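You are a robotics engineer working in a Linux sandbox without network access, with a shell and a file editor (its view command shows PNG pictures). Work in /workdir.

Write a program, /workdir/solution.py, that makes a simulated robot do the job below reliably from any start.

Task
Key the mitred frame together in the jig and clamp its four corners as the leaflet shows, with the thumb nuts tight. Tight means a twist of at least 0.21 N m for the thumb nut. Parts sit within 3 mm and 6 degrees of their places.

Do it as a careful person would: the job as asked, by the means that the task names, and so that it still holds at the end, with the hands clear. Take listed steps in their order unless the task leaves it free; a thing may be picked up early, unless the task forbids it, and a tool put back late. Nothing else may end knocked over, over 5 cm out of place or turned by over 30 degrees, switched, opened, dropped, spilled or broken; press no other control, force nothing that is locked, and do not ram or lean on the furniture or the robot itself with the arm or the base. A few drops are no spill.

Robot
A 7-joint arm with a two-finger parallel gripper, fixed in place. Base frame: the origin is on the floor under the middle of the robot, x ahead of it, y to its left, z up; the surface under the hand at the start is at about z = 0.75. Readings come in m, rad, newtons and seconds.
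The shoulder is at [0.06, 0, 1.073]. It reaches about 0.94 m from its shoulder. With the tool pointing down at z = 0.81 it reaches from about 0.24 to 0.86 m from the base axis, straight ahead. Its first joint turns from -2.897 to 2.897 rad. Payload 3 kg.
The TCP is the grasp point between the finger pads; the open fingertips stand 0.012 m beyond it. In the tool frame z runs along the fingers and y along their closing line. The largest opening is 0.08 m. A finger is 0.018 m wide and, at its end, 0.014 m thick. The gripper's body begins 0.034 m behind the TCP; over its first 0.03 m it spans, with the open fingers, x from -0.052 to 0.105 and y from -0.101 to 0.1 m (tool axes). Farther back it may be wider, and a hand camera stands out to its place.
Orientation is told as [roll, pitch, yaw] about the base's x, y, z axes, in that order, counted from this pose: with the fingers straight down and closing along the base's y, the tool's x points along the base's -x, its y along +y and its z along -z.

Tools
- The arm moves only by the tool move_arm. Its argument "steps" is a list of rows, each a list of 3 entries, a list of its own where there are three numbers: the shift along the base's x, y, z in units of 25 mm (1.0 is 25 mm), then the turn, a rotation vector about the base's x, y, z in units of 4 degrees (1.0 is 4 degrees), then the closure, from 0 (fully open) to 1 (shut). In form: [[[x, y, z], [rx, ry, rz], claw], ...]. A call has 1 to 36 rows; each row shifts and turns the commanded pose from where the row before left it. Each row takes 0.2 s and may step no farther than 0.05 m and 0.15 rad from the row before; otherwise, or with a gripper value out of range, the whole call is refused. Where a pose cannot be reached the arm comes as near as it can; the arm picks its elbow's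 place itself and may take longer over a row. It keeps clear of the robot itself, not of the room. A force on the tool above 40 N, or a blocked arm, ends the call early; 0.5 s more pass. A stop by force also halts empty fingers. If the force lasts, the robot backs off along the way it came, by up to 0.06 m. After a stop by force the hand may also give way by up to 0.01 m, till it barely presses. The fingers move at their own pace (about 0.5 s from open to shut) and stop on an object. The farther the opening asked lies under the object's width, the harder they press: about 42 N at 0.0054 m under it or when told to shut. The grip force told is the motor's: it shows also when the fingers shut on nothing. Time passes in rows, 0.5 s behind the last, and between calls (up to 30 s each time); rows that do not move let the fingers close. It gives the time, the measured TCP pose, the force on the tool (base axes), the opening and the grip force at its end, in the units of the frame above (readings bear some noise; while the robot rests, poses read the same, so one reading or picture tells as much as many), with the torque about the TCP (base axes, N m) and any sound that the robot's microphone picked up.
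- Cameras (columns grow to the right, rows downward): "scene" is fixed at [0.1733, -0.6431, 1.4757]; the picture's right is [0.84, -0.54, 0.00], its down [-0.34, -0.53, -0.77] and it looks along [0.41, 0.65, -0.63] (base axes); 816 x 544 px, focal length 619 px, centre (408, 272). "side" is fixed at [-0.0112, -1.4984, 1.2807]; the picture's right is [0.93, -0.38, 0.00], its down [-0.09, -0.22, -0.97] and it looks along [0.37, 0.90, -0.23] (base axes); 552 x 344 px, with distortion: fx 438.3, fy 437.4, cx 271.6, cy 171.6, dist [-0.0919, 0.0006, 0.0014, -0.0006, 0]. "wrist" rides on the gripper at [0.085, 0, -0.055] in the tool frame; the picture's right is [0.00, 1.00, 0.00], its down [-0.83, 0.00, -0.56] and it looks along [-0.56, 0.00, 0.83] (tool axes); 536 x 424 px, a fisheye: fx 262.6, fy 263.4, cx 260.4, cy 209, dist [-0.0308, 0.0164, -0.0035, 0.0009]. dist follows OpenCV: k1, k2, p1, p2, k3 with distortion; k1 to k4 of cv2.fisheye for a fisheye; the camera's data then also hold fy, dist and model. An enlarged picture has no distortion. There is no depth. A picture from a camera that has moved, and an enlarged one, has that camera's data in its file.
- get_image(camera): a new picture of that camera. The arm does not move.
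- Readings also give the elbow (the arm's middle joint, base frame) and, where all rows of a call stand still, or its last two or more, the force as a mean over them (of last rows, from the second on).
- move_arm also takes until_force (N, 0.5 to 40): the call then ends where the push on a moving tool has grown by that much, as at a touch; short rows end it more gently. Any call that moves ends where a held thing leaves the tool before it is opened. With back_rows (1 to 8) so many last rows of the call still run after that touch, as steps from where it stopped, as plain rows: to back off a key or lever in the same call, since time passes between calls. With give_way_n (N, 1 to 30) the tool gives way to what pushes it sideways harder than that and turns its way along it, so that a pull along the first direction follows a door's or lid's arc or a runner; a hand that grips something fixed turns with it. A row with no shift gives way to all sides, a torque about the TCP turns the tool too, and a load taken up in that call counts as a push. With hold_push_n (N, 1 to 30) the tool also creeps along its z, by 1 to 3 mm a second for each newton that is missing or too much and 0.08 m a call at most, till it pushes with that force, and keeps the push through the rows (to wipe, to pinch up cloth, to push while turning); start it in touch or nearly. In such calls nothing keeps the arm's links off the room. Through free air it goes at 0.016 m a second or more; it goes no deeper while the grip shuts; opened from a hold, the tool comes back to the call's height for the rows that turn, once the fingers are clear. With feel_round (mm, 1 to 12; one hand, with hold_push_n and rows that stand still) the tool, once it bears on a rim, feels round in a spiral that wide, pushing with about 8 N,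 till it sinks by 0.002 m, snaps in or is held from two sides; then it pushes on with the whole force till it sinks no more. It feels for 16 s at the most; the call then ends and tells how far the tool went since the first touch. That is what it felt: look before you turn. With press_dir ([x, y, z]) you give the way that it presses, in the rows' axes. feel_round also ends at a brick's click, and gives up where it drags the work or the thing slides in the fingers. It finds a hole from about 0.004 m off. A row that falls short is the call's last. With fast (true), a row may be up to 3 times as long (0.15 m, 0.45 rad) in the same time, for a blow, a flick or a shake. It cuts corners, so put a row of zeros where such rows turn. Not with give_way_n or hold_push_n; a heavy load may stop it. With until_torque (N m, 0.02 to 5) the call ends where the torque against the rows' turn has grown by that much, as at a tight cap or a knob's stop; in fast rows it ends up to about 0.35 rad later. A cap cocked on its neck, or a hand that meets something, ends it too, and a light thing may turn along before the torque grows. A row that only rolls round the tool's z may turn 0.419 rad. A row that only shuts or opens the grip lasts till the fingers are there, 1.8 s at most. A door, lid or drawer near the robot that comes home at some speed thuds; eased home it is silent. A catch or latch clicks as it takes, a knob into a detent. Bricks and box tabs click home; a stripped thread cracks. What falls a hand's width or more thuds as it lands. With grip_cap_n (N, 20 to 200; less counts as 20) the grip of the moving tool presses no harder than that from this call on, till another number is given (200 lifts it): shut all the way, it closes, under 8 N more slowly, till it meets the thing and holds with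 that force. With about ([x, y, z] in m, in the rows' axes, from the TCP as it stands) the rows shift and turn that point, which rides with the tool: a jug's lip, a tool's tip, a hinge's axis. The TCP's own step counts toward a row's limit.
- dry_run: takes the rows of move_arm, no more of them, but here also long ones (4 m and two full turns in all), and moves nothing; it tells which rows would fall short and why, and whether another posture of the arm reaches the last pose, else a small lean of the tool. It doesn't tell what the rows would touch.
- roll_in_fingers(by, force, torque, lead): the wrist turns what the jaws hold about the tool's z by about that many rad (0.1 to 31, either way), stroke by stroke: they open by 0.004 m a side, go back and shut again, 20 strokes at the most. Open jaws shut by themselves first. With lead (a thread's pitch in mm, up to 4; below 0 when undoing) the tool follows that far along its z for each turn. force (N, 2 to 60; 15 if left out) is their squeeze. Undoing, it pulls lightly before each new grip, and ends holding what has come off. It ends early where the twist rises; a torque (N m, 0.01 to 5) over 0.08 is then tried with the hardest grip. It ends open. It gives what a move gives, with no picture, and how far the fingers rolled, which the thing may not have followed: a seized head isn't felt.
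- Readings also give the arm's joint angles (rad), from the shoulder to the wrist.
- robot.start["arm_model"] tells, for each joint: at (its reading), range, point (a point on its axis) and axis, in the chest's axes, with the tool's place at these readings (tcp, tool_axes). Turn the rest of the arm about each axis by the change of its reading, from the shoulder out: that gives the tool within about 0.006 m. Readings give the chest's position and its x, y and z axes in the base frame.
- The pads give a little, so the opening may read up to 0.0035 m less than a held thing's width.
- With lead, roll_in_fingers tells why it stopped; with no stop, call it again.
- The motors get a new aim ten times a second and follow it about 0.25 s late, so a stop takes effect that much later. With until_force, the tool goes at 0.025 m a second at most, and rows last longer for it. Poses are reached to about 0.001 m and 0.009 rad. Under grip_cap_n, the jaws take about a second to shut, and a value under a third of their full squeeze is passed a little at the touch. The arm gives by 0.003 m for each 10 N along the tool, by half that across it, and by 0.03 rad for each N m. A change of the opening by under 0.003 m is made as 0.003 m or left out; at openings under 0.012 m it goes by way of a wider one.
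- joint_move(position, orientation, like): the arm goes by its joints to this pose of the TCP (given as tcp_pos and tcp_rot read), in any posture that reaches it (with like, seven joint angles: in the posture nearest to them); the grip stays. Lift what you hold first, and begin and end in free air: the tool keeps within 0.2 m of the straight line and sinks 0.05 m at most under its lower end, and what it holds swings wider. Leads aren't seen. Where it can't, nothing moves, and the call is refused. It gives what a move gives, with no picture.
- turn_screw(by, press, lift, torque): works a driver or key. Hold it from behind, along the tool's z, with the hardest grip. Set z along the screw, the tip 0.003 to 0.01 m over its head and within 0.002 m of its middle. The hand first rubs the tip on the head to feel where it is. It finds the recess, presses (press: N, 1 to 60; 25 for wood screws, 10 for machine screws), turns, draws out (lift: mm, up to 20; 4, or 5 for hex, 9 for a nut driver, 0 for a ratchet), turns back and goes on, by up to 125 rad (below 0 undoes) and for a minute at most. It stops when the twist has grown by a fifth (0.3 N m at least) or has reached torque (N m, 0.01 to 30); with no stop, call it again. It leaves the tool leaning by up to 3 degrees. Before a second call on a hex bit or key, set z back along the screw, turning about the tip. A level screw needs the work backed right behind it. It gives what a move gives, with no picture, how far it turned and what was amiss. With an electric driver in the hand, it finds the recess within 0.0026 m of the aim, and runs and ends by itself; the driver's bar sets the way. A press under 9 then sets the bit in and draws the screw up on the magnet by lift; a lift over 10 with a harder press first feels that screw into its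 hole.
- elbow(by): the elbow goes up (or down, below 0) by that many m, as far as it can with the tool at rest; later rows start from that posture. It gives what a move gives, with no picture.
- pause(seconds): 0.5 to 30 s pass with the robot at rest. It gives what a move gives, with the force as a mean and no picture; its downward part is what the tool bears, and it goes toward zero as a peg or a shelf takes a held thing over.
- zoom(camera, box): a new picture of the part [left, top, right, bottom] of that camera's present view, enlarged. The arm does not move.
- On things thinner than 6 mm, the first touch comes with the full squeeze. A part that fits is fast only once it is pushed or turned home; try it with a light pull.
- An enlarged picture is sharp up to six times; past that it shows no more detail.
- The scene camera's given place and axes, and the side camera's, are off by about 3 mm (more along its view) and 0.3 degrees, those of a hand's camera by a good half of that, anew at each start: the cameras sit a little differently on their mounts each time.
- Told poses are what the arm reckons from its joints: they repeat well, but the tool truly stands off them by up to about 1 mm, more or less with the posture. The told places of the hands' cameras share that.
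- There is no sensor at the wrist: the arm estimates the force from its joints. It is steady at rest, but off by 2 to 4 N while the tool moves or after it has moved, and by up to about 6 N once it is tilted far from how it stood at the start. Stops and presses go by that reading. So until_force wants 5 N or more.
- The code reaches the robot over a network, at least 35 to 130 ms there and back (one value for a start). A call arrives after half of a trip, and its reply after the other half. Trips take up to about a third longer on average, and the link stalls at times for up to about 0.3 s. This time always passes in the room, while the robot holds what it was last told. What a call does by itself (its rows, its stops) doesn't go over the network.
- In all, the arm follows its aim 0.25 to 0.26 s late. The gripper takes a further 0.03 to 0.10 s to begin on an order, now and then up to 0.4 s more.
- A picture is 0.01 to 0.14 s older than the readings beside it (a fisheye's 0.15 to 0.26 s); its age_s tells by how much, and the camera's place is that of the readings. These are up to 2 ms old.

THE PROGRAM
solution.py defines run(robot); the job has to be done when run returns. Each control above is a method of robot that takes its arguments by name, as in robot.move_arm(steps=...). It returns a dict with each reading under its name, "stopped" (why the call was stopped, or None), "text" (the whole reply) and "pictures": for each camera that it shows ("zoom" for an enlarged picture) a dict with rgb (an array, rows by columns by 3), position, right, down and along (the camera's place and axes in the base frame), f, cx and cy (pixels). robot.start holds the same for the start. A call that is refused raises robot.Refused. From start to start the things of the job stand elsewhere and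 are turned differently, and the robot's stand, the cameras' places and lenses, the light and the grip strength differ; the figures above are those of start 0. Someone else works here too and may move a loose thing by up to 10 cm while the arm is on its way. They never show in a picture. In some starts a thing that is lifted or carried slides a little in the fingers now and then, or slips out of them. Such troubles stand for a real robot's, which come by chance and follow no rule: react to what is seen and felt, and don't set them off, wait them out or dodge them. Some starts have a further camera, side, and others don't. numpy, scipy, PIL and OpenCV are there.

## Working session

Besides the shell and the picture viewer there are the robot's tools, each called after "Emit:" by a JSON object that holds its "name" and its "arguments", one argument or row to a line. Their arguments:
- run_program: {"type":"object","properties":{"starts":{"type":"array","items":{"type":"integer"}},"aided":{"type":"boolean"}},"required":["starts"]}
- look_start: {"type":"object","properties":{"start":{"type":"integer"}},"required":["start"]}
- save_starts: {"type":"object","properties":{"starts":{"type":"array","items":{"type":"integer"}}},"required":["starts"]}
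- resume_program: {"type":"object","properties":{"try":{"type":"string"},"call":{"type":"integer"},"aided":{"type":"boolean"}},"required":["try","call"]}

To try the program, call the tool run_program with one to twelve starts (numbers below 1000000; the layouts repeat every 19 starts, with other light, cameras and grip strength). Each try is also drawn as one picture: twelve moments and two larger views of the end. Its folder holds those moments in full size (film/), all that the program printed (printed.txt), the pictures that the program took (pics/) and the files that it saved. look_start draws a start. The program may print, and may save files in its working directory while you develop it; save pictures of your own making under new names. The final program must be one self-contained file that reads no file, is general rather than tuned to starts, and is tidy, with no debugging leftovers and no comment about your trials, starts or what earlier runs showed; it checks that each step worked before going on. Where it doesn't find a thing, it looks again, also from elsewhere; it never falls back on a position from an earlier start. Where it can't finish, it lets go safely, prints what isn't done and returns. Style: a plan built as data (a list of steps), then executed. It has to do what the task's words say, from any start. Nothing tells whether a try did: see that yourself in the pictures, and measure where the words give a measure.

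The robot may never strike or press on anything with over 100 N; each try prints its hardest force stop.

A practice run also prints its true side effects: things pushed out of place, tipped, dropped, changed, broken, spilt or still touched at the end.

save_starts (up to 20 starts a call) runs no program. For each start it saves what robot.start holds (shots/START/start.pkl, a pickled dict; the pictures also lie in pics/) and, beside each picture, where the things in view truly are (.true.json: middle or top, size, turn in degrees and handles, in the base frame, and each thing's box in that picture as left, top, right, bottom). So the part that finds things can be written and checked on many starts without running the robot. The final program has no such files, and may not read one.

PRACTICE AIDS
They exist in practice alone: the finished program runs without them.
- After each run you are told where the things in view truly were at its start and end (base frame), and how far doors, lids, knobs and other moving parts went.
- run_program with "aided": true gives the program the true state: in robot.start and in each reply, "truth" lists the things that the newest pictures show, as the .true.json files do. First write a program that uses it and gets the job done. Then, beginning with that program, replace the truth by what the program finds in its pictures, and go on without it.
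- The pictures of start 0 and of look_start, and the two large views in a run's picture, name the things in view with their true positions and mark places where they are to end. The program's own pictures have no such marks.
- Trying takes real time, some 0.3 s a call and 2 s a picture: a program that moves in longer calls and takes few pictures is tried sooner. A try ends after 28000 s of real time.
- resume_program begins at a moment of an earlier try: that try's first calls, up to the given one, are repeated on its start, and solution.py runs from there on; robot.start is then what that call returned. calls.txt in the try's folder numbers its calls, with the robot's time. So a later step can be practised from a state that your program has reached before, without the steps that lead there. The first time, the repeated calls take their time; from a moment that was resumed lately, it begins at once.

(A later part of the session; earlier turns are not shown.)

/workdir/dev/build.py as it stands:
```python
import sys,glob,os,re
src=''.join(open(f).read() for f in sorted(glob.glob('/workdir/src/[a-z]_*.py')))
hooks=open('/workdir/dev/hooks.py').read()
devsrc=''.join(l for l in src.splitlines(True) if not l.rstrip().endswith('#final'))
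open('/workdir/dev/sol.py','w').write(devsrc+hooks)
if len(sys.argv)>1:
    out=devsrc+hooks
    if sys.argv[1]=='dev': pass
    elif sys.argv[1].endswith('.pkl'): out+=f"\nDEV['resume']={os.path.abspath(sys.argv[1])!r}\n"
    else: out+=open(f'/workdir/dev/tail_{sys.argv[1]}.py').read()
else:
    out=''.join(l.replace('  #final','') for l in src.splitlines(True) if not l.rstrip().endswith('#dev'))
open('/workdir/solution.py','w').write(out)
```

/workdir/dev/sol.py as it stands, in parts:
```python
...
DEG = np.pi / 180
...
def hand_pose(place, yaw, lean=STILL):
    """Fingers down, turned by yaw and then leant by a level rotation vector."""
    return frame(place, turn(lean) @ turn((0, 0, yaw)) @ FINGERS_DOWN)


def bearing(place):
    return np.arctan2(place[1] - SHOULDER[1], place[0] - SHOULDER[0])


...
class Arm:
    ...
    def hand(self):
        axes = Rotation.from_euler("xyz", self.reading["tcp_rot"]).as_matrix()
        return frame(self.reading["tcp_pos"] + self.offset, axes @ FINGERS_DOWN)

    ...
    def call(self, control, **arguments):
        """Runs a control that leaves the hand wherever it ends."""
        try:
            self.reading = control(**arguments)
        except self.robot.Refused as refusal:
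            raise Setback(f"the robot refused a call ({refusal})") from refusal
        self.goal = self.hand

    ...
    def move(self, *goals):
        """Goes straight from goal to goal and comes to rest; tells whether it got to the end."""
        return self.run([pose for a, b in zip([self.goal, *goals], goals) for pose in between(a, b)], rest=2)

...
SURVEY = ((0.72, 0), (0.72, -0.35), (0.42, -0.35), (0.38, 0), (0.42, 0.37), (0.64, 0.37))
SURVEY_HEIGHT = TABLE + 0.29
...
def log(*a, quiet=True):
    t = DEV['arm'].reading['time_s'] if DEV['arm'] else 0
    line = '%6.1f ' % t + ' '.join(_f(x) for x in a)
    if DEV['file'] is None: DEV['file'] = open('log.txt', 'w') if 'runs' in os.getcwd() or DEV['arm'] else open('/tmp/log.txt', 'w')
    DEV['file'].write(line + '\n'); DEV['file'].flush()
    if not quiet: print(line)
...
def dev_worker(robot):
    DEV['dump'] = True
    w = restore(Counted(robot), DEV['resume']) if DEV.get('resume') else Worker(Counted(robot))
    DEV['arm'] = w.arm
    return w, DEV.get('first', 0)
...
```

```bash
cd /workdir; dev/lg 020_start3 60 930 170 "sight\|miss\|held\|checkpoint\|^[a-z]" | head -90; head -c 1500 runs/020_start3/calls.txt; ls runs/020_start3
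```

```text
  64.0 pin long moulding 0.833 [1.41 2.09 0.00|0.0 0.0 1.2]
  70.1 picked long moulding [0.6231,0.272,0.759] up [0.,0.,1.] lean [0.,-0.,0.] askew [0,0,0] reach 0.159 w 35.400 36.000 open 48.000 err [0.3737,0.4461,-0.307] [-0.9, 0.
  84.5  lowered far long moulding -0.179 [-0.5, 1.7, 0.1] True
  86.8  check far long moulding jig 0.97 part 0.80 [0.42 0.05 0.00|-0.0 -0.0 2.7]
  91.3 pin long moulding 0.820 [-1.04 -1.57 0.00|0.0 0.0 1.2]
  98.4 picked long moulding [0.636,0.3402,0.759] up [0.,0.,1.] lean [0.,-0.,0.] askew [0,0,0] reach 0.117 w 35.400 36.000 open 48.000 err [-0.6157,-0.2262,-0.1016] [-1.5,
 104.7 DROPPED long moulding lean -2.436 jig axes [-0.1362,0.0776,0.0787]
 104.7 SETBACK fit the near long moulding the long moulding slipped out of the fingers
 143.2 oddities [((0.571), (0.119), 'orange', 24), ((0.567), (0.135), 'orange', 22), ((0.575), (0.14), 'orange', 27), ((0.471), (0.183), 'orange', 21), ((0.47), (0.183), 
 158.1   standing long moulding 0.285 [0.5505,0.1356,0.777]
 158.1   free long moulding 0.302 [0.5333,0.1531,0.7938] [-0.9356,-0.3175,0.1545]
 158.1 make out long moulding 0.285 [0.5505,0.1356,0.777] up [0.,0.,1.]
 206.5   standing long moulding 0.208 [0.4903,0.1668,0.759]
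 206.5   free long moulding 0.836 [0.5138,0.1587,0.7763] [0.1302,0.0866,0.9877]
 206.5 make out long moulding 0.796 [0.5138,0.1587,0.7763] up [0.1302,0.0866,0.9877]
 244.5 pin long moulding 0.936 [0.32 -1.14 0.06|0.0 0.0 0.2]
 253.4 picked long moulding [0.5135,0.1575,0.7763] up [0.1302,0.0866,0.9877] lean [0.0765,-0.042,0.] askew [0.0005,-0.0003,0.] reach 0.149 w 35.400 36.000 open 48.024 err
 259.4 put down long moulding [0.4,0.1683,0.75] up [0.,0.,1.] lean [0.1078,0.0603,-0.] 0.072
 274.7   standing long moulding 0.829 [0.401,0.171,0.759]
 274.7 make out long moulding 0.829 [0.401,0.171,0.759] up [0.,0.,1.]
 297.8   standing butterfly key 0.151 [0.5802,0.1675,0.7824]
 297.8 make out butterfly key 0.151 [0.5802,0.1675,0.7824] up [0.,0.,1.]
 302.3 pin long moulding 0.893 [0.40 -0.58 0.00|0.0 0.0 -1.3]
 309.0 picked long moulding [0.4007,0.1704,0.759] up [0.,0.,1.] lean [0.,-0.,0.] askew [0,0,0] reach 0.069 w 35.400 36.000 open 48.000 err [-0.204,0.4789,0.1073] [-1.3, -
 316.2  lowered near long moulding 0.058 [-1.3, 0.2, 0.2] True
 318.9  check near long moulding jig 0.91 part 0.83 [0.36 0.46 -0.00|0.0 0.0 1.3]
 323.6 pin short moulding 0.932 [-0.35 -1.94 0.00|0.0 0.0 2.5]
 330.2 picked short moulding [0.5691,0.5619,0.759] up [0.,0.,1.] lean [0.,-0.,0.] askew [0,0,0] reach 0.042 w 35.400 36.000 open 48.000 err [-0.3406,-0.6963,-0.1616] [-0.
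 336.5 DROPPED short moulding lean -0.000 jig axes [-0.0626,0.3436,0.0541]
 336.5 SETBACK fit the left short moulding the short moulding slipped out of the fingers
 360.4   standing short moulding 0.308 [0.6275,0.3837,0.759]
 360.4   free short moulding 0.261 [0.6229,0.3752,0.7746] [0.5259,-0.4953,0.6915]
 360.4 make out short moulding 0.308 [0.6275,0.3837,0.759] up [0.,0.,1.]
 410.5   standing short moulding 0.329 [0.6266,0.3839,0.759]
 410.5   free short moulding 0.280 [0.623,0.3485,0.7691] [-0.7322,0.6365,0.2425]
 410.5 make out short moulding 0.329 [0.6266,0.3839,0.759] up [0.,0.,1.]
 456.8 oddities [((0.616), (0.361), 'orange', 20), ((0.598), (0.343), 'orange', 20), ((0.625), (0.37), 'orange', 22)]
 472.6   standing short moulding 0.273 [0.6266,0.3828,0.759]
 472.6   free short moulding 0.102 [0.6697,0.4008,0.7609] [-0.0706,0.9139,0.3998]
 472.6 make out short moulding 0.273 [0.6266,0.3828,0.759] up [0.,0.,1.]
 522.4   standing short moulding 0.236 [0.6264,0.3852,0.759]
 522.4   free short moulding 0.259 [0.6204,0.3464,0.7629] [-0.6696,0.7055,0.2324]
 522.4 make out short moulding 0.236 [0.6264,0.3852,0.759] up [0.,0.,1.]
 574.9 oddities [((0.603), (0.349), 'orange', 22), ((0.623), (0.37), 'orange', 20), ((0.621), (0.366), 'orange', 25)]
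 585.4 gone short moulding [0.727,0.4306,0.759] 0.420 1.258 0.297
 600.6 gone butterfly key [0.7149,-0.2306,0.7644] 0.186 2.253 0.417
 600.6 gone thumb nut [0.6566,-0.3678,0.7595] 0.136 2.203 0.403
 617.0   standing thumb nut 0.418 [0.6555,-0.3628,0.7595]
 617.0   free thumb nut 0.682 [0.6554,-0.3632,0.7582] [0.0099,-0.0006,1.]
 617.0   standing thumb nut 0.421 [0.6556,-0.3628,0.7595]
 617.0 make out thumb nut 0.642 [0.6554,-0.3632,0.7582] up [0.0099,-0.0006,1.]
 649.6   standing butterfly key 0.527 [0.7122,-0.2273,0.7644]
 649.6   free butterfly key 0.510 [0.7125,-0.2267,0.7624] [-0.0298,-0.0423,0.9987]
 649.6   standing butterfly key 0.547 [0.7121,-0.2273,0.7644]
 649.6 make out butterfly key 0.547 [0.7121,-0.2273,0.7644] up [0.,0.,1.]
 676.3 gone thumb nut [0.888,-0.2789,0.7595] 0.174 2.550 0.337
 676.3 gone butterfly key [0.7507,-0.3836,0.7644] 0.434 1.467 0.312
 693.1   standing butterfly key 0.125 [0.8831,-0.2665,0.7644]
 693.1   standing thumb nut 0.533 [0.8864,-0.2741,0.7595]
 693.1   free butterfly key 0.279 [0.8897,-0.2747,0.7577] [0.3377,0.9408,-0.0296]
 693.1   free thumb nut 0.851 [0.8871,-0.2746,0.758] [-0.0018,0.04,0.9992]
 693.1   standing thumb nut 0.533 [0.8864,-0.2741,0.7595]
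 693.1 make out thumb nut 0.811 [0.8871,-0.2746,0.758] up [-0.0018,0.04,0.9992]
 742.7   standing butterfly key 0.565 [0.7501,-0.3787,0.7644]
 742.7   free butterfly key 0.730 [0.7503,-0.3787,0.7625] [0.0022,-0.0005,1.]
 742.7   standing butterfly key 0.565 [0.7501,-0.3787,0.7644]
 742.7 make out butterfly key 0.690 [0.7503,-0.3787,0.7625] up [0.0022,-0.0005,1.]
 742.7 oddities [((0.628), (0.371), 'orange', 24), ((0.689), (0.408), 'orange', 23), ((0.588), (-0.36), 'dark', 14), ((0.716), (-0.227), 'dark', 9), ((0.855), (-0.373), '
 768.0 short [0.694,0.3549,0.9311] [0.6886,0.4083,0.9372] ((-0.7329917175040139), array([ 0., -0.,  0.])) 0.054  reach, approached as far as the arm can: row 25 (row 25: 
 768.0 SETBACK fit the left short moulding the arm fell short of its goal
 774.8 short [0.6678,0.3639,1.0266] [0.7207,0.4335,0.9312] ((-0.7282989286719059), array([ 0., -0.,  0.])) 0.014 51]
 774.8 SETBACK fit the left short moulding the arm fell short of its goal
 787.8   standing short moulding 0.316 [0.6251,0.3887,0.759]
 787.8   free short moulding 0.608 [0.7227,0.4336,0.7568] [-0.0109,0.0234,0.9997]
 787.8   standing short moulding 0.358 [0.7193,0.4338,0.759]
 787.8 make out short moulding 0.568 [0.7227,0.4336,0.7568] up [-0.0109,0.0234,0.9997]
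 827.5 short [0.636,0.3875,1.0317] [0.7204,0.4335,0.9312] ((-0.7280634008087019), array([ 0., -0.,  0.])) 0.014 9]
 827.5 SETBACK fit the left short moulding the arm fell short of its goal
 840.7   standing short moulding 0.321 [0.6241,0.3866,0.759]
 840.7   free short moulding 0.511 [0.7232,0.4334,0.7564] [-0.0104,0.0258,0.9996]
 840.7   standing short moulding 0.308 [0.7198,0.4337,0.759]
 840.7 make out short moulding 0.471 [0.7232,0.4334,0.7564] up [-0.0104,0.0258,0.9996]
 877.6 short [0.6356,0.3882,1.0365] [0.7222,0.433,0.9312] ((-0.7299053354962282), array([ 0., -0.,  0.])) 0.013 approached as far as the arm can: row 2 (row 2: joint 1 at
 877.6 SETBACK fit the left short moulding the arm fell short of its goal
 890.7   standing short moulding 0.328 [0.6259,0.3889,0.759]
 890.7   free short moulding 0.558 [0.7226,0.4333,0.7567] [-0.0119,-0.0013,0.9999]
 890.7   standing short moulding 0.330 [0.7194,0.4336,0.759]
 890.7 make out short moulding 0.518 [0.7226,0.4333,0.7567] up [-0.0119,-0.0013,0.9999]
 923.8 short [0.6319,0.3888,1.0389] [0.64,0.4183,1.04] ((0.0), array([ 0., -0.,  0.])) 0.068 202]
 923.8 SETBACK fit the left short moulding the arm fell short of its goal
1 0.2 s get_image
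2 7.6 s move_arm
3 7.7 s get_image
4 11.4 s move_arm
5 11.5 s get_image
6 17.7 s move_arm
7 17.8 s get_image
8 21.6 s move_arm
9 21.6 s get_image
10 24.2 s move_arm
11 24.2 s get_image
12 24.5 s zoom
13 24.9 s zoom
14 25.5 s zoom
15 26.0 s zoom
16 29.8 s move_arm
17 29.8 s get_image
18 30.1 s zoom
19 30.7 s zoom
20 31.1 s zoom
21 31.6 s zoom
22 32.1 s zoom
23 35.8 s move_arm
24 35.9 s get_image
25 36.0 s zoom
26 36.7 s zoom
27 37.3 s zoom
28 37.8 s zoom
29 41.6 s move_arm
30 41.7 s get_image
31 41.9 s zoom
32 45.8 s move_arm
33 45.9 s get_image
34 46.0 s zoom
35 47.5 s zoom
36 49.0 s zoom
37 50.1 s zoom
38 50.8 s zoom
39 54.0 s move_arm
40 54.0 s get_image
41 54.3 s zoom
42 55.3 s zoom
43 56.1 s zoom
44 56.7 s zoom
45 64.0 s move_arm
46 64.0 s get_image
47 64.2 s get_image
48 65.6 s move_arm
49 65.7 s get_image
50 67.0 s move_arm
51 69.1 s move_arm
52 70.1 s move_arm
53 75.5 s move_arm
54 75.5 s get_image
55 77.2 s move_arm
56 77.3 s get_image
57 78.6 s move_arm
58 78.6 s get_image
59 79.9 s move_arm
60 80.0 s get_image
61 81.3 s move_arm
62 81.4 s get_image
63 82.7 s move_arm
64 82.8 s get_image
65 84.5 s move_arm
66 85.5 s move_arm
67 86.8 s move_arm
68 86.9 s get_image
69 91.3 s move_arm
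70 91.4 s get_image
71 91.6 s zoom
72 92.1 s get_image
73 93.5 s move_arm
74 93.5 s get_image
75 94.8 s move_arm
76 96.9 s move_arm
77 98.4 s move_arm
78 101.7 s move_arm
79 104.7 s move_arm
80 111.1 s move_arm
81 111.2 s get_image
82 111.3 s zoom
83 112.7 s zoom
84 113.3calls.txt
ck
dumps
film
film.png
log.txt
pics
printed.txt
snaps
solution.py
```

```bash
cd /workdir; cat runs/020_start3/pics/$(ls runs/020_start3/pics | grep json | tail -1) | head -c 900; echo; cat > /tmp/t4.py <<'E'
import pickle,glob,sys,numpy as np
np.set_printoptions(precision=2,suppress=True,linewidth=160)
for r in sys.argv[1:]:
    print(r)
    for f in sorted(glob.glob(f'runs/{r}/ck/*.pkl'),key=lambda f:int(f.split('/')[-1][:-4])):
        d=pickle.load(open(f,'rb'))[6]
        print(f.split('/')[-1],d['time_s'],np.array(d['tcp_pos']),np.array(d[[k for k in d if 'joint' in k][0]]),np.array(d['elbow']))
print(d.keys())
E
python3 /tmp/t4.py 020_start3 020_start7
```

```text
{"position": [0.5304, 0.048, 1.0218], "right": [-0.0063, 1.0, -0.0024], "down": [0.8242, 0.0065, 0.5663], "along": [0.5663, 0.0016, -0.8242], "f": 262.6, "cx": 260.4, "cy": 209.0, "fy": 263.4, "dist": [-0.0308, 0.0164, -0.0035, 0.0009], "model": "fisheye", "age_s": 0.239}
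020_start3
0.pkl 0.0 [0.47 0.27 1.1 ] [ 0.59 -0.2   0.    2.22  0.    1.12  0.58] [0.07 0.01 1.4 ]
9.pkl 21.6 [0.66 0.05 0.94] [ 0.68  0.41 -0.63  1.98  0.3   0.86 -0.2 ] [0.23 0.08 1.34]
44.pkl 54.0 [0.64 0.42 1.04] [ 0.58  0.56  0.06  1.35 -0.04  1.23  0.65] [0.26 0.13 1.3 ]
68.pkl 86.8 [0.74 0.03 0.85] [-0.1   0.68  0.17  1.69 -0.15  0.78 -1.44] [ 0.32 -0.01  1.27]
173.pkl 318.9 [0.59 0.03 0.85] [ 0.23  0.33 -0.15  2.29  0.12  0.52 -1.6 ] [0.24 0.03 1.34]
435.pkl 1042.8 [0.63 0.4  0.97] [ 2.85 -1.36 -1.56  1.46 -1.36  1.6  -1.19] [ 0.38 -0.01  1.14]
020_start7
0.pkl 0.0 [0.39 0.28 1.03] [ 0.7  -0.28  0.01  2.48  0.    0.94  0.7 ] [ 0.05 -0.01  1.4 ]
11.pkl 25.8 [0.72 0.05 0.94] [ 0.4   0.5  -0.37  1.76  0.21  0.93 -0.13] [0.27 0.06 1.31]
48.pkl 61.0 [0.64 0.42 1.04] [ 0.4   0.58  0.3   1.35 -0.17  1.24  0.71] [0.27 0.12 1.29]
192.pkl 386.1 [0.79 0.03 0.85] [-0.17  0.84  0.28  1.43 -0.26  0.91 -1.4 ] [ 0.35 -0.03  1.23]
401.pkl 918.6 [0.64 0.04 0.85] [-0.26  0.46  0.31  2.09 -0.25  0.62 -1.34] [ 0.27 -0.03  1.32]
417.pkl 944.3 [0.73 0.15 0.85] [-0.26  0.8   0.58  1.63 -0.55  0.88 -2.61] [ 0.34 -0.03  1.25]
499.pkl 1133.1 [ 0.71 -0.05  0.85] [ 0.13  0.63 -0.22  1.79  0.19  0.75 -0.2 ] [0.31 0.01 1.28]
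565.pkl 1243.1 [0.79 0.15 0.86] [ 0.09  0.86  0.16  1.32 -0.15  0.97 -0.52] [0.35 0.04 1.22]
807.pkl 1885.2 [ 0.79 -0.05  0.86] [-2.45 -1.31  1.89  1.34  1.24  1.33 -2.94] [0.35 0.14 1.13]
1068.pkl 2667.1 [0.64 0.15 0.86] [-1.85 -0.95  1.98  1.94  1.05  1.03 -2.73] [0.21 0.24 1.23]
1215.pkl 3029.7 [ 0.64 -0.05  0.86] [-2.1  -1.09  1.86  1.98  1.19  1.15 -1.58] [0.27 0.21 1.2 ]
1240.pkl 3056.9 [0.82 0.18 0.85] [-2.38 -1.34  2.01  0.97  1.13  1.35 -0.9 ] [0.34 0.16 1.11]
1261.pkl 3087.3 [ 0.82 -0.08  0.86] [-2.65 -1.31  1.99  1.11  1.14  1.33 -2.86] [0.37 0.08 1.12]
1339.pkl 3269.6 [0.61 0.18 0.86] [-1.74 -0.93  1.97  2.02  1.06  0.99 -2.69] [0.18 0.26 1.24]
1428.pkl 3486.1 [ 0.61 -0.08  0.85] [-2.2  -0.79  2.02  2.12  0.98  0.89 -1.56] [0.27 0.16 1.27]
1522.pkl 3660.9 [0.82 0.19 0.88] [-2.46 -1.24  2.19  0.94  0.91  1.32 -2.44] [0.35 0.15 1.13]
1701.pkl 4035.5 [ 0.82 -0.09  0.88] [-2.68 -1.25  2.05  1.09  1.05  1.33 -2.61] [0.37 0.07 1.14]
2003.pkl 4762.8 [0.61 0.19 0.87] [-1.81 -0.73  2.08  2.06  0.85  0.88 -2.89] [0.19 0.22 1.28]
2013.pkl 4791.4 [ 0.82 -0.33  0.83] [-2.86 -1.72  1.56  1.16  1.95  1.18 -0.81] [0.38 0.01 1.03]
dict_keys(['stopped', 'text', 'time_s', 'tcp_pos', 'tcp_rot', 'contact_force', 'wrist_torque', 'gripper_width', 'gripper_force', 'joint angles', 'elbow', 'out of reach, approached as far as the arm can', "joints allow a turn about the tool's z of", 'chest position', 'chest axes', 'pictures'])
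```

```bash
cd /workdir; dev/lg 020_start7 60 4800 150 "sight\|miss\|held\|checkpoint\|^[a-z]\|standing\|free\|stroke\|twist\|pin\|check\|lowered\|slid?\|centre" | awk '{k=$2$3$4; if (k!=p) print; p=k}' | head -150
```

```text
  76.0 picked long moulding [0.7419,0.3525,0.759] up [0.,0.,1.] lean [0.,-0.,0.] askew [0,0,0] reach 0.045 w 35.500 36.000 open 48.000 err [0.5104,-0.
  81.8 DROPPED long moulding lean 0.000 jig axes [0.01,0.2507,0.055]
  81.8 SETBACK fit the far long moulding the long moulding slipped out of the fingers
 121.3 oddities [((0.697), (0.248), 'orange', 14), ((0.702), (0.245), 'orange', 14), ((0.685), (0.249), 'orange', 12), ((0.696), (0.241), 'orange', 16
 137.7 make out long moulding 0.442 [0.7371,0.2418,0.7687] up [-0.0011,-1.,-0.0017]
 178.7 gone short moulding [0.7155,0.565,0.759] 0.481 0.135 0.367
 197.3 make out short moulding 0.850 [0.7156,0.5651,0.759] up [0.,0.,1.]
 228.6 oddities [((0.709), (0.244), 'orange', 12), ((0.684), (0.24), 'orange', 16), ((0.672), (0.249), 'orange', 14), ((0.755), (0.245), 'orange', 10)
 245.4 make out long moulding 0.698 [0.714,0.2433,0.7681] up [-0.0025,1.,-0.0015]
 289.2 picked long moulding [0.7138,0.2428,0.7681] up [-0.0025,1.,-0.0015] lean [0.,-0.,0.] askew [-0.0015,0.0001,0.] reach 0.105 w 17.500 18.000 open
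 295.8 put down long moulding [0.4862,0.3262,0.7846] up [-0.1748,0.7559,0.631] lean [-0.6972,-0.1632,0.] -2.702
 318.5 make out long moulding 0.600 [0.5285,0.3247,0.7686] up [-0.0008,-1.,-0.0066]
 358.8 picked long moulding [0.7276,0.2801,0.759] up [0.,0.,1.] lean [0.,-0.,0.] askew [0,0,0] reach 0.062 w 35.500 36.000 open 48.000 err [-0.2764,0.
 411.8 put down long moulding [0.5182,0.3272,0.7917] up [-0.3431,-0.7177,0.606] lean [-0.466,-0.6095,0.] 23.369
 434.5 make out long moulding 0.284 [0.5644,0.286,0.7679] up [0.0928,-0.9955,0.0184]
 505.6 picked long moulding [0.5252,0.2565,0.759] up [0.,0.,1.] lean [0.,-0.,0.] askew [0,0,0] reach 0.199 w 35.500 36.000 open 48.000 err [-0.1747,0.
 512.6 DROPPED long moulding lean 0.000 jig axes [-0.0438,0.0077,0.0535]
 512.6 SETBACK fit the near long moulding the long moulding slipped out of the fingers
 515.7 gone thumb nut [0.4971,-0.1119,0.7595] 0.458 1.243 0.401
 541.0 make out thumb nut 0.528 [0.4979,-0.1123,0.7595] up [0.,0.,1.]
 598.0 oddities [((0.686), (0.055), 'orange', 28), ((0.706), (0.043), 'dark', 12), ((0.675), (0.026), 'orange', 21), ((0.692), (0.03), 'orange', 20), 
 631.8 make out long moulding 0.393 [0.6965,0.0344,0.777] up [0.,0.,1.]
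 726.6 gone short moulding [0.7156,0.5651,0.759] 0.473 0.335 0.367
 743.7 make out short moulding 0.794 [0.7156,0.5652,0.759] up [0.,0.,1.]
 766.8 oddities [((0.685), (0.039), 'orange', 22), ((0.686), (0.035), 'orange', 20), ((0.69), (0.035), 'orange', 21), ((0.726), (0.081), 'orange', 32)
 783.9 make out long moulding 0.720 [0.6961,0.0336,0.789] up [-0.0946,0.0012,0.9955]
 827.7 picked long moulding [0.6965,0.0336,0.789] up [-0.0946,0.0012,0.9955] lean [0.,-0.,0.] askew [0.0012,0.0002,0.] reach 0.165 w 35.500 36.000 ope
 834.3 put down long moulding [0.46,0.0503,0.75] up [0.,0.,1.] lean [0.0813,0.0446,-0.] 0.820
 850.4 make out long moulding 0.858 [0.4607,0.0508,0.759] up [0.,0.,1.]
 863.3 gone long moulding [0.4607,0.0508,0.759] 0.077 3.250 0.160
 863.3 SETBACK fit the near long moulding the long moulding is not where it was
 885.1 make out long moulding 0.897 [0.4428,0.128,0.759] up [0.,0.,1.]
 903.2 picked long moulding [0.4432,0.1277,0.759] up [0.,0.,1.] lean [0.,-0.,0.] askew [0,0,0] reach 0.088 w 35.500 36.000 open 48.000 err [-0.2885,-0
 929.9 picked short moulding [0.7243,0.4184,0.759] up [0.,0.,1.] lean [0.,-0.,0.] askew [0,0,0] reach 0.028 w 35.200 36.000 open 48.000 err [0.239,0.0
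 963.4 put down short moulding [0.55,0.4103,0.75] up [0.,0.,1.] lean [0.3323,0.4052,-0.] 0.055
 983.5 make out short moulding 0.678 [0.5513,0.4096,0.7594] up [0.0012,-0.0276,0.9996]
1018.7 picked short moulding [0.5513,0.4094,0.7594] up [0.0012,-0.0276,0.9996] lean [0.,-0.,0.] askew [0.0212,-0.0176,0.] reach 0.159 w 35.200 36.000 
1023.7 put down short moulding [0.55,0.4103,0.75] up [0.,0.,1.] lean [-0.001,0.005,0.] 0.394
1043.5 make out short moulding 0.768 [0.5503,0.411,0.7593] up [-0.0006,-0.0378,0.9993]
1078.5 picked short moulding [0.5497,0.4105,0.7593] up [-0.0006,-0.0378,0.9993] lean [0.,-0.,0.] askew [0.0291,-0.0241,0.] reach 0.160 w 35.200 36.000
1083.4 put down short moulding [0.55,0.4103,0.75] up [0.,0.,1.] lean [-0.0004,-0.0004,0.] 0.235
1103.2 make out short moulding 0.809 [0.5501,0.4107,0.759] up [0.,0.,1.]
1120.8 picked short moulding [0.5506,0.4104,0.759] up [0.,0.,1.] lean [0.,-0.,0.] askew [0,0,0] reach 0.159 w 35.200 36.000 open 48.000 err [-0.434,0.
1145.4 picked butterfly key [0.6899,-0.2883,0.7643] up [0.,0.,1.] lean [0.,-0.,0.] askew [0,0,0] reach 0.108 w 23.500 24.000 open 36.000 err [0.3453,-
1151.3 DROPPED butterfly key lean -7.886 jig axes [-0.0224,-0.2819,0.0672]
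1151.3 SETBACK fit the far left butterfly key the butterfly key slipped out of the fingers
1182.3 oddities [((0.66), (-0.245), 'dark', 14), ((0.67), (-0.231), 'dark', 10), ((0.667), (-0.238), 'dark', 10), ((0.67), (-0.209), 'dark', 9), ((0.7
1198.7 make out butterfly key 0.661 [0.6677,-0.2491,0.7624] up [-0.9992,-0.0181,-0.0363]
1231.5 picked butterfly key [0.7156,-0.2399,0.7643] up [0.,0.,1.] lean [0.,-0.,0.] askew [0,0,0] reach 0.103 w 23.500 24.000 open 36.000 err [-0.2185,
1263.1 DROPPED butterfly key lean -0.000 jig axes [0.0534,0.0399,0.0659]
1263.1 SETBACK fit the far right butterfly key the butterfly key slipped out of the fingers
1295.3 oddities [((0.676), (0.053), 'dark', 12), ((0.673), (0.045), 'dark', 12), ((0.682), (0.029), 'dark', 10), ((0.679), (0.041), 'dark', 9), ((0.99
1310.2 make out butterfly key 0.612 [0.6669,0.0364,0.788] up [0.5968,0.8016,0.0368]
1346.2 picked butterfly key [0.6661,0.0364,0.788] up [0.5968,0.8016,0.0368] lean [-0.6877,-0.1996,0.] askew [0.2648,-0.4588,0.3395] reach 0.203 w 14.5
1383.6 oddities [((0.679), (0.064), 'dark', 14), ((0.683), (0.046), 'dark', 13), ((0.706), (0.043), 'dark', 16), ((0.685), (0.033), 'dark', 12), ((0.6
1398.5 make out butterfly key 0.489 [0.6746,0.0427,0.7863] up [-1.,-0.0029,-0.0032]
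1567.7 oddities [((0.711), (0.052), 'dark', 17), ((0.68), (0.05), 'dark', 10), ((0.68), (0.049), 'dark', 9), ((0.762), (0.006), 'dark', 6), ((0.757), 
1584.4 make out butterfly key 0.072 [0.7554,-0.0095,0.7823] up [0.,0.,1.]
1715.1 oddities [((0.684), (0.029), 'dark', 12), ((0.709), (0.038), 'dark', 16), ((0.683), (0.04), 'dark', 12), ((0.682), (0.045), 'dark', 10), ((0.61
1730.6 make out butterfly key 0.565 [0.6743,0.0428,0.7865] up [-0.9997,0.023,-0.0052]
1870.6 picked butterfly key [0.6178,-0.3828,0.7643] up [0.,0.,1.] lean [0.,-0.,0.] askew [0,0,0] reach 0.124 w 23.500 24.000 open 36.000 err [0.3374,0
1914.0 put down butterfly key [0.5706,-0.3179,0.7606] up [-0.8692,-0.0197,0.4941] lean [0.3431,-0.3955,0.] -0.711
1930.7 make out butterfly key 0.657 [0.582,-0.3075,0.7626] up [-0.9997,0.0152,-0.0216]
1964.4 picked butterfly key [0.5811,-0.3078,0.7626] up [-0.9997,0.0152,-0.0216] lean [0.3405,-0.3977,0.] askew [0.0115,0.0099,-0.] reach 0.212 w 15.00
1971.5 put down butterfly key [0.5821,-0.3678,0.7524] up [-0.1945,-0.0056,0.9809] lean [-0.563,0.6668,0.] 0.531
1991.3 make out butterfly key 0.542 [0.5825,-0.3673,0.7643] up [0.,0.,1.]
2078.7 oddities [((0.602), (-0.228), 'dark', 7), ((0.797), (-0.208), 'dark', 10), ((0.666), (-0.185), 'dark', 8), ((0.49), (-0.336), 'dark', 6), ((0.6
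2094.9 make out butterfly key 0.358 [0.608,-0.2167,0.7643] up [0.,0.,1.]
2242.8 oddities [((0.601), (-0.23), 'dark', 8), ((0.252), (-0.21), 'dark', 13), ((0.238), (-0.217), 'dark', 13), ((0.491), (-0.343), 'dark', 6), ((0.6
2252.9 make out butterfly key 0.139 [0.236,-0.2111,0.7643] up [0.,0.,1.]
2408.3 oddities [((0.472), (-0.292), 'dark', 10), ((0.669), (-0.177), 'dark', 10), ((0.801), (-0.202), 'dark', 10), ((0.624), (-0.186), 'dark', 7), ((
2424.8 make out butterfly key 0.196 [0.4704,-0.293,0.7728] up [-0.8989,0.2246,0.3762]
2553.2 picked butterfly key [0.6744,0.0429,0.7864] up [0.9998,-0.0194,-0.0039] lean [-0.5128,-0.1971,0.] askew [-0.0539,0.1211,0.1723] reach 0.204 w 1
2560.6 put down butterfly key [0.4621,0.0511,0.7519] up [0.1568,0.0038,0.9876] lean [-0.2956,0.8211,0.] -1.391
2578.4 make out butterfly key 0.524 [0.463,0.0516,0.7643] up [0.,0.,1.]
2651.7 picked butterfly key [0.5834,-0.3674,0.7643] up [0.,0.,1.] lean [0.,-0.,0.] askew [0,0,0] reach 0.161 w 23.500 24.000 open 36.000 err [-0.1058,
2682.9 DROPPED butterfly key lean 0.000 jig axes [-0.0554,0.0051,0.0657]
2682.9 SETBACK fit the near right butterfly key the butterfly key slipped out of the fingers
2687.7 gone thumb nut [0.4975,-0.1123,0.7599] 0.429 0.511 0.376
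2711.9 make out thumb nut 0.659 [0.498,-0.1126,0.76] up [0.0078,-0.0033,1.]
2767.0 oddities [((0.594), (0.052), 'dark', 12), ((0.606), (0.067), 'dark', 10), ((0.995), (0.208), 'dark', 13), ((0.794), (-0.208), 'dark', 10), ((0.
2782.1 make out butterfly key 0.620 [0.5905,0.0645,0.7802] up [0.9994,0.0004,-0.035]
2818.4 picked butterfly key [0.5912,0.0643,0.7802] up [0.9994,0.0004,-0.035] lean [-0.1027,0.4241,0.] askew [0.0003,0.0001,-0.] reach 0.174 w 14.700 1
2826.6 put down butterfly key [0.4608,0.0545,0.7535] up [0.2928,-0.0015,0.9562] lean [-0.8597,0.1498,0.] 0.243
2846.1 make out butterfly key 0.622 [0.461,0.0552,0.7653] up [-0.0283,0.0145,0.9995]
2882.0 picked butterfly key [0.4612,0.055,0.7653] up [-0.0283,0.0145,0.9995] lean [0.,-0.,0.] askew [-0.0277,0.0062,-0.] reach 0.091 w 23.800 24.000 o
2886.9 put down butterfly key [0.46,0.0503,0.75] up [0.,0.,1.] lean [0.0011,0.0175,-0.] 1.130
2903.7 make out butterfly key 0.566 [0.4598,0.0506,0.7643] up [0.,0.,1.]
3008.2 picked butterfly key [0.4604,0.0504,0.7643] up [0.,0.,1.] lean [0.,-0.,0.] askew [0,0,0] reach 0.087 w 23.500 24.000 open 36.000 err [0.0439,-0
3040.2 picked hold-down [0.632,-0.2148,0.765] up [0.,0.,1.] lean [0.,-0.,0.] askew [0,0,0] reach 0.185 w 39.800 40.000 open 52.000 err [-0.3851,-0.036
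3069.1 picked hold-down [0.7885,-0.243,0.765] up [0.,0.,1.] lean [0.,-0.,0.] askew [0,0,0] reach 0.039 w 39.800 40.000 open 52.000 err [0.4643,-0.425,
3100.8 picked hold-down [0.4572,-0.3171,0.765] up [0.,0.,1.] lean [0.,-0.,0.] askew [0,0,0] reach 0.195 w 39.800 40.000 open 52.000 err [0.5279,0.0965
3108.4 DROPPED hold-down lean 0.000 jig axes [-0.1065,0.0125,0.0612]
3108.4 SETBACK fit the near left hold-down the hold-down slipped out of the fingers
3137.1 oddities [((0.592), (0.056), 'red', 13), ((0.6), (0.054), 'red', 22), ((0.604), (0.052), 'red', 22), ((0.597), (0.048), 'red', 24), ((0.597), (
3151.9 make out hold-down 0.698 [0.5922,0.0519,0.7903] up [-0.3533,-0.0236,0.9352]
3195.3 picked hold-down [0.5926,0.0525,0.7903] up [-0.3533,-0.0236,0.9352] lean [0.,-0.,0.] askew [-0.0234,-0.0034,0.] reach 0.206 w 39.800 40.000 ope
3200.6 put down hold-down [0.4698,0.0503,0.75] up [0.,0.,1.] lean [0.,0.3612,-0.] 0.240
3217.6 make out hold-down 0.628 [0.4595,0.0503,0.7651] up [-0.0026,-0.0097,1.]
3255.6 picked hold-down [0.3827,-0.2124,0.765] up [0.,0.,1.] lean [0.,-0.,0.] askew [0,0,0] reach 0.074 w 39.800 40.000 open 52.000 err [0.2238,0.152,
3290.4 picked hold-down [0.46,0.0513,0.7651] up [-0.0026,-0.0097,1.] lean [0.,-0.,0.] askew [-0.0097,0.0001,0.] reach 0.089 w 39.800 40.000 open 52.28
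3295.3 put down hold-down [0.4698,0.0503,0.75] up [0.,0.,1.] lean [-0.004,0.0046,0.] 0.245
3312.4 make out hold-down 0.707 [0.4593,0.0502,0.765] up [0.,0.,1.]
3343.8 picked hold-down [0.4592,0.0496,0.765] up [0.,0.,1.] lean [0.,-0.,0.] askew [0,0,0] reach 0.092 w 39.800 40.000 open 52.000 err [-0.5079,0.1751
3350.1 DROPPED hold-down lean -0.000 jig axes [-0.2091,-0.,0.0619]
3350.1 SETBACK fit the near right hold-down the hold-down slipped out of the fingers
3371.4 make out hold-down 0.617 [0.4834,0.0262,0.7654] up [-0.0066,-0.0018,1.]
3411.3 picked hold-down [0.4835,0.0253,0.7654] up [-0.0066,-0.0018,1.] lean [0.,-0.,0.] askew [-0.0016,0.0009,0.] reach 0.109 w 39.800 40.000 open 52.
3416.6 put down hold-down [0.4675,0.014,0.75] up [0.,0.,1.] lean [0.0052,0.0016,-0.] 0.924
3437.4 make out hold-down 0.604 [0.4606,0.0204,0.765] up [0.,0.,1.]
3469.2 picked hold-down [0.4599,0.0196,0.765] up [0.,0.,1.] lean [0.,-0.,0.] askew [0,0,0] reach 0.089 w 39.800 40.000 open 52.000 err [-0.1025,0.1073
3496.2 picked thumb nut [0.5291,-0.1772,0.7595] up [0.,0.,1.] lean [0.,-0.,0.] askew [0,0,0] reach 0.185 w 27.200 28.000 open 40.000 err [0.2269,-0.31
3518.0  pulled 0.000 [5.1, 2.5, -0.9] True
3658.1 tight [0.07,0.3,0.51,0.56] 0.000
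3682.1 picked thumb nut [0.4975,-0.1119,0.76] up [0.0078,-0.0033,1.] lean [0.,-0.,0.] askew [0.0033,0.0004,-0.] reach 0.136 w 27.000 28.943 open 40.98
3687.9 put down thumb nut [0.49,-0.0997,0.75] up [0.,0.,1.] lean [0.0046,0.0067,-0.] 0.410
3704.9 make out thumb nut 0.629 [0.4899,-0.0996,0.76] up [-0.0021,-0.0105,0.9999]
3733.9 picked thumb nut [0.4898,-0.0999,0.76] up [-0.0021,-0.0105,0.9999] lean [0.,-0.,0.] askew [-0.0006,0.0034,0.] reach 0.126 w 27.000 28.943 open 
3739.9 put down thumb nut [0.49,-0.0997,0.75] up [0.,0.,1.] lean [0.0037,0.0075,-0.] 0.490
3761.2 make out thumb nut 0.593 [0.4891,-0.099,0.7595] up [0.,0.,1.]
3787.3 picked thumb nut [0.4893,-0.0986,0.7595] up [0.,0.,1.] lean [0.,-0.,0.] askew [0,0,0] reach 0.126 w 27.200 28.000 open 40.000 err [0.3406,-0.01
3793.9 DROPPED thumb nut lean 49.937 jig axes [-0.1766,-0.1148,0.062]
3793.9 SETBACK screw on the far right thumb nut the thumb nut slipped out of the fingers
3816.7 make out thumb nut 0.491 [0.4303,-0.1225,0.7595] up [0.,0.,1.]
3875.3 picked thumb nut [0.4309,-0.122,0.7595] up [0.,0.,1.] lean [0.,-0.,0.] askew [0,0,0] reach 0.078 w 27.200 28.000 open 40.000 err [-0.3008,0.100
3899.0  pulled 0.000 [4.4, -4.0, 2.5] True
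4032.9 tight [0.14,-0.05,0.54,0.62] 0.000
4056.2 picked thumb nut [0.8765,-0.1739,0.7595] up [0.,0.,1.] lean [-0.145,-0.3175,0.] askew [0.,0.,0.] reach 0.023 w 26.700 28.943 open 40.943 err [-
4062.5 put down thumb nut [0.64,-0.1897,0.75] up [0.,0.,1.] lean [-0.2222,-0.2692,0.] 0.255
4079.3 make out thumb nut 0.633 [0.6405,-0.1899,0.76] up [0.0077,-0.0027,1.]
4114.5 picked thumb nut [0.6401,-0.1902,0.76] up [0.0077,-0.0027,1.] lean [0.,-0.,0.] askew [-0.0041,0.0034,0.] reach 0.188 w 27.000 28.943 open 41.01
4121.3 put down thumb nut [0.64,-0.1897,0.75] up [0.,0.,1.] lean [0.011,-0.0019,0.] -0.066
4136.7 make out thumb nut 0.675 [0.6401,-0.1892,0.76] up [0.0076,-0.0067,0.9999]
4167.5 picked thumb nut [0.6397,-0.1895,0.76] up [0.0076,-0.0067,0.9999] lean [0.,-0.,0.] askew [0.0005,0.0032,0.] reach 0.189 w 27.000 28.943 open 40
4172.4 put down thumb nut [0.64,-0.1897,0.75] up [0.,0.,1.] lean [0.0114,-0.002,0.] 0.655
4192.5 make out thumb nut 0.794 [0.6401,-0.1902,0.7598] up [-0.0041,0.0064,1.]
4223.7 picked thumb nut [0.6395,-0.1903,0.7598] up [-0.0041,0.0064,1.] lean [0.,-0.,0.] askew [0.0011,0.0063,0.] reach 0.189 w 27.000 28.943 open 41.0
4228.7 put down thumb nut [0.64,-0.1897,0.75] up [0.,0.,1.] lean [-0.0053,0.005,0.] 0.448
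4248.8 make out thumb nut 0.611 [0.6405,-0.1907,0.7601] up [0.0067,-0.0038,1.]
4282.9 picked thumb nut [0.6405,-0.1898,0.7601] up [0.0067,-0.0038,1.] lean [0.,-0.,0.] askew [-0.003,0.0024,0.] reach 0.188 w 27.000 28.943 open 40.9
4289.8 put down thumb nut [0.64,-0.1897,0.75] up [0.,0.,1.] lean [0.0079,-0.0044,0.] 0.641
4304.8 make out thumb nut 0.503 [0.6413,-0.1905,0.76] up [0.0038,-0.0038,1.]
4365.2 picked thumb nut [0.6407,-0.1899,0.7595] up [0.,0.,1.] lean [0.,-0.,0.] askew [0,0,0] reach 0.187 w 27.200 28.000 open 40.000 err [0.4535,-0.11
4371.5 DROPPED thumb nut lean 0.000 jig axes [-0.1226,-0.1744,0.0658]
4371.5 SETBACK screw on the near left thumb nut the thumb nut slipped out of the fingers
4402.5 make out thumb nut 0.603 [0.5504,-0.0682,0.7599] up [-0.0129,-0.0016,0.9999]
4438.3 picked thumb nut [0.55,-0.068,0.7599] up [-0.0129,-0.0016,0.9999] lean [0.0214,-0.1732,0.] askew [0.0119,0.0015,0.] reach 0.149 w 27.000 28.943
4444.3 put down thumb nut [0.49,-0.0697,0.75] up [0.,0.,1.] lean [0.1121,-0.141,0.] 0.494
4462.7 make out thumb nut 0.535 [0.491,-0.0687,0.7595] up [0.,0.,1.]
4539.4 picked thumb nut [0.4915,-0.0689,0.7598] up [0.0059,-0.0036,1.] lean [0.,-0.,0.] askew [-0.0006,0.0033,0.] reach 0.122 w 27.000 28.943 open 40.
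```

```bash
cd /workdir; python3 /tmp/t4.py 018_start2 018_start3 018_start17 | awk '{print $1,$2,$6,$7,$8,$9,$10}' | paste - - - | cut -c1-170; cat > dev/tail_exp.py <<'E'

def run(robot):
    w,_=dev_worker(robot); a=w.arm
    def q(tag): log(tag, a.hand[:3,3], np.array(a.reading['joint angles']).round(2), np.array(a.reading['elbow']), quiet=False)
    print(robot.start['arm_model'])
    def lap():
        for x,y in SURVEY:
            a.move(hand_pose((x,y+0.05,SURVEY_HEIGHT),0)); q('lookout')
        spot=np.array([0.45,0.05,0.9])
        for roll in (-75,45,165):
            a.move(hand_pose(spot,roll*DEG)); q('side')
    lap(); lap()
    a.call(robot.elbow,by=0.2); q('elbow'); print(a.reading['text'][:60], '...', a.reading['text'][-200:])
    a.move(hand_pose((0.6,0.05,1.0),0)); q('mid')
    a.call(robot.elbow,by=0.2); q('elbow')
    lap()
    like=list(a.reading['joint angles']); like[6]+=-like[0]-like[2]*0; like[0]=bearing(a.hand[:3,3]); like[2]=like[4]=0
    like[6]=a.reading['joint angles'][6]
    a.call(robot.joint_move,position=a.reading['tcp_pos'],orientation=a.reading['tcp_rot'],like=like); q('joint_move'); print(a.reading['text'][-300:])
E
python3 dev/build.py exp
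```

```text
018_start2      	0.pkl 0.0 1.01] [-0.17 -0.46 -0.02 2.7	9.pkl 20.9 [ 0.5 0.37 -0.36 1.95
46.pkl 44.3 [ 0.54 0.17 0.39 1.95	65.pkl 72.7 [-0.12 0.7 0.28 1.67 -0.25	113.pkl 146.2 [-0.05 0.36 0.21 2.26 -0.13
131.pkl 172.3 [-0.17 0.64 0.52 1.86 -0.45	149.pkl 197.7 0.85] [ 0.12 0.49 -0.13	173.pkl 222.6 [ 0.24 0.74 0.06 1.53
200.pkl 255.1 0.86] [ 0.2 0.66 -0.24	237.pkl 303.3 [-0.11 0.43 0.46 2.15 -0.31	277.pkl 354.4 0.86] [-0.08 0.31 0.08 2.28
296.pkl 378.6 [ 0.27 0.89 0.07 1.26	322.pkl 408.7 0.85] [ 0.12 0.76 -0.2	348.pkl 442.9 [ 0.37 0.35 0.06 2.22
384.pkl 499.4 0.85] [-0.3 0.26 0.23 2.38	455.pkl 642.7 [ 0.09 0.89 0.33 1.28	536.pkl 786.3 0.88] [-0.37 0.77 0.41 1.49
623.pkl 949.0 [-0.38 0.46 0.82 2.19 -0.53	709.pkl 1101.7 0.88] [-0.68 0.23 0.58 2.39	018_start3      
0.pkl 0.0 ] [ 0.59 -0.2 0.	9.pkl 20.9 [ 0.67 0.41 -0.63 1.97	46.pkl 48.5 [ 0.58 0.56 0.06 1.35
67.pkl 93.3 [-0.11 0.68 0.18 1.69 -0.15	85.pkl 116.2 [-0.19 0.34 0.24 2.28 -0.18	103.pkl 140.7 [-0.3 0.63 0.58 1.91 -0.49
120.pkl 171.7 0.85] [-0.01 0.47 -0.08 2.02	144.pkl 196.5 [ 0.11 0.71 0.13 1.6	168.pkl 221.9 0.86] [ 0.09 0.67 -0.2
194.pkl 249.9 [-0.24 0.4 0.51 2.21 -0.35	228.pkl 295.8 0.86] [-0.3 0.31 0.19 2.27	254.pkl 328.8 [ 0.08 0.84 0.23 1.39
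325.pkl 406.7 0.85] [-0.45 0.82 0.42 1.49	348.pkl 437.6 [ 0.27 0.31 0.07 2.29	401.pkl 508.7 0.85] [-0.58 0.28 0.4 2.38
477.pkl 676.6 [-0.18 0.92 0.62 1.35 -0.57	548.pkl 810.1 0.88] [-0.48 0.8 0.47 1.47	628.pkl 956.9 [-0.35 0.35 0.69 2.28 -0.37
714.pkl 1129.4 0.87] [ 0.04 0.22 -0.2	018_start17      	0.pkl 0.0 1.11] [-0.38 -0.62 -0.02 2.56
9.pkl 21.2 [ 0.55 0.4 -0.34 1.91	46.pkl 49.2 [ 0.64 0.96 0.23 0.69	64.pkl 71.6 [-0.16 0.76 0.42 1.61 -0.38
82.pkl 94.1 [-0.2 0.42 0.46 2.2 -0.33	102.pkl 122.9 [-0.23 0.76 0.7 1.77 -0.64	135.pkl 166.4 [ 0.11 0.5 -0.03 2.
158.pkl 193.7 [ 0.26 0.81 0.14 1.42	182.pkl 224.6 [-0.31 0.7 0.43 1.68 -0.36	216.pkl 261.5 [-0.07 0.49 0.51 2.07 -0.37
255.pkl 311.6 [-0.37 0.35 0.45 2.27 -0.27	284.pkl 343.4 [ 0.17 0.98 0.34 1.16	317.pkl 379.9 [-0.42 0.84 0.56 1.51 -0.52
343.pkl 428.1 [ 0.26 0.43 0.25 2.13	365.pkl 452.9 [-0.34 0.27 0.36 2.39 -0.19	585.pkl 846.1 [ 0.07 1.02 0.5 1.16
dict_keys(['stopped', 'text', 'contact_force', 'mean force', 'wrist_torque', 'gripper_width',		
```

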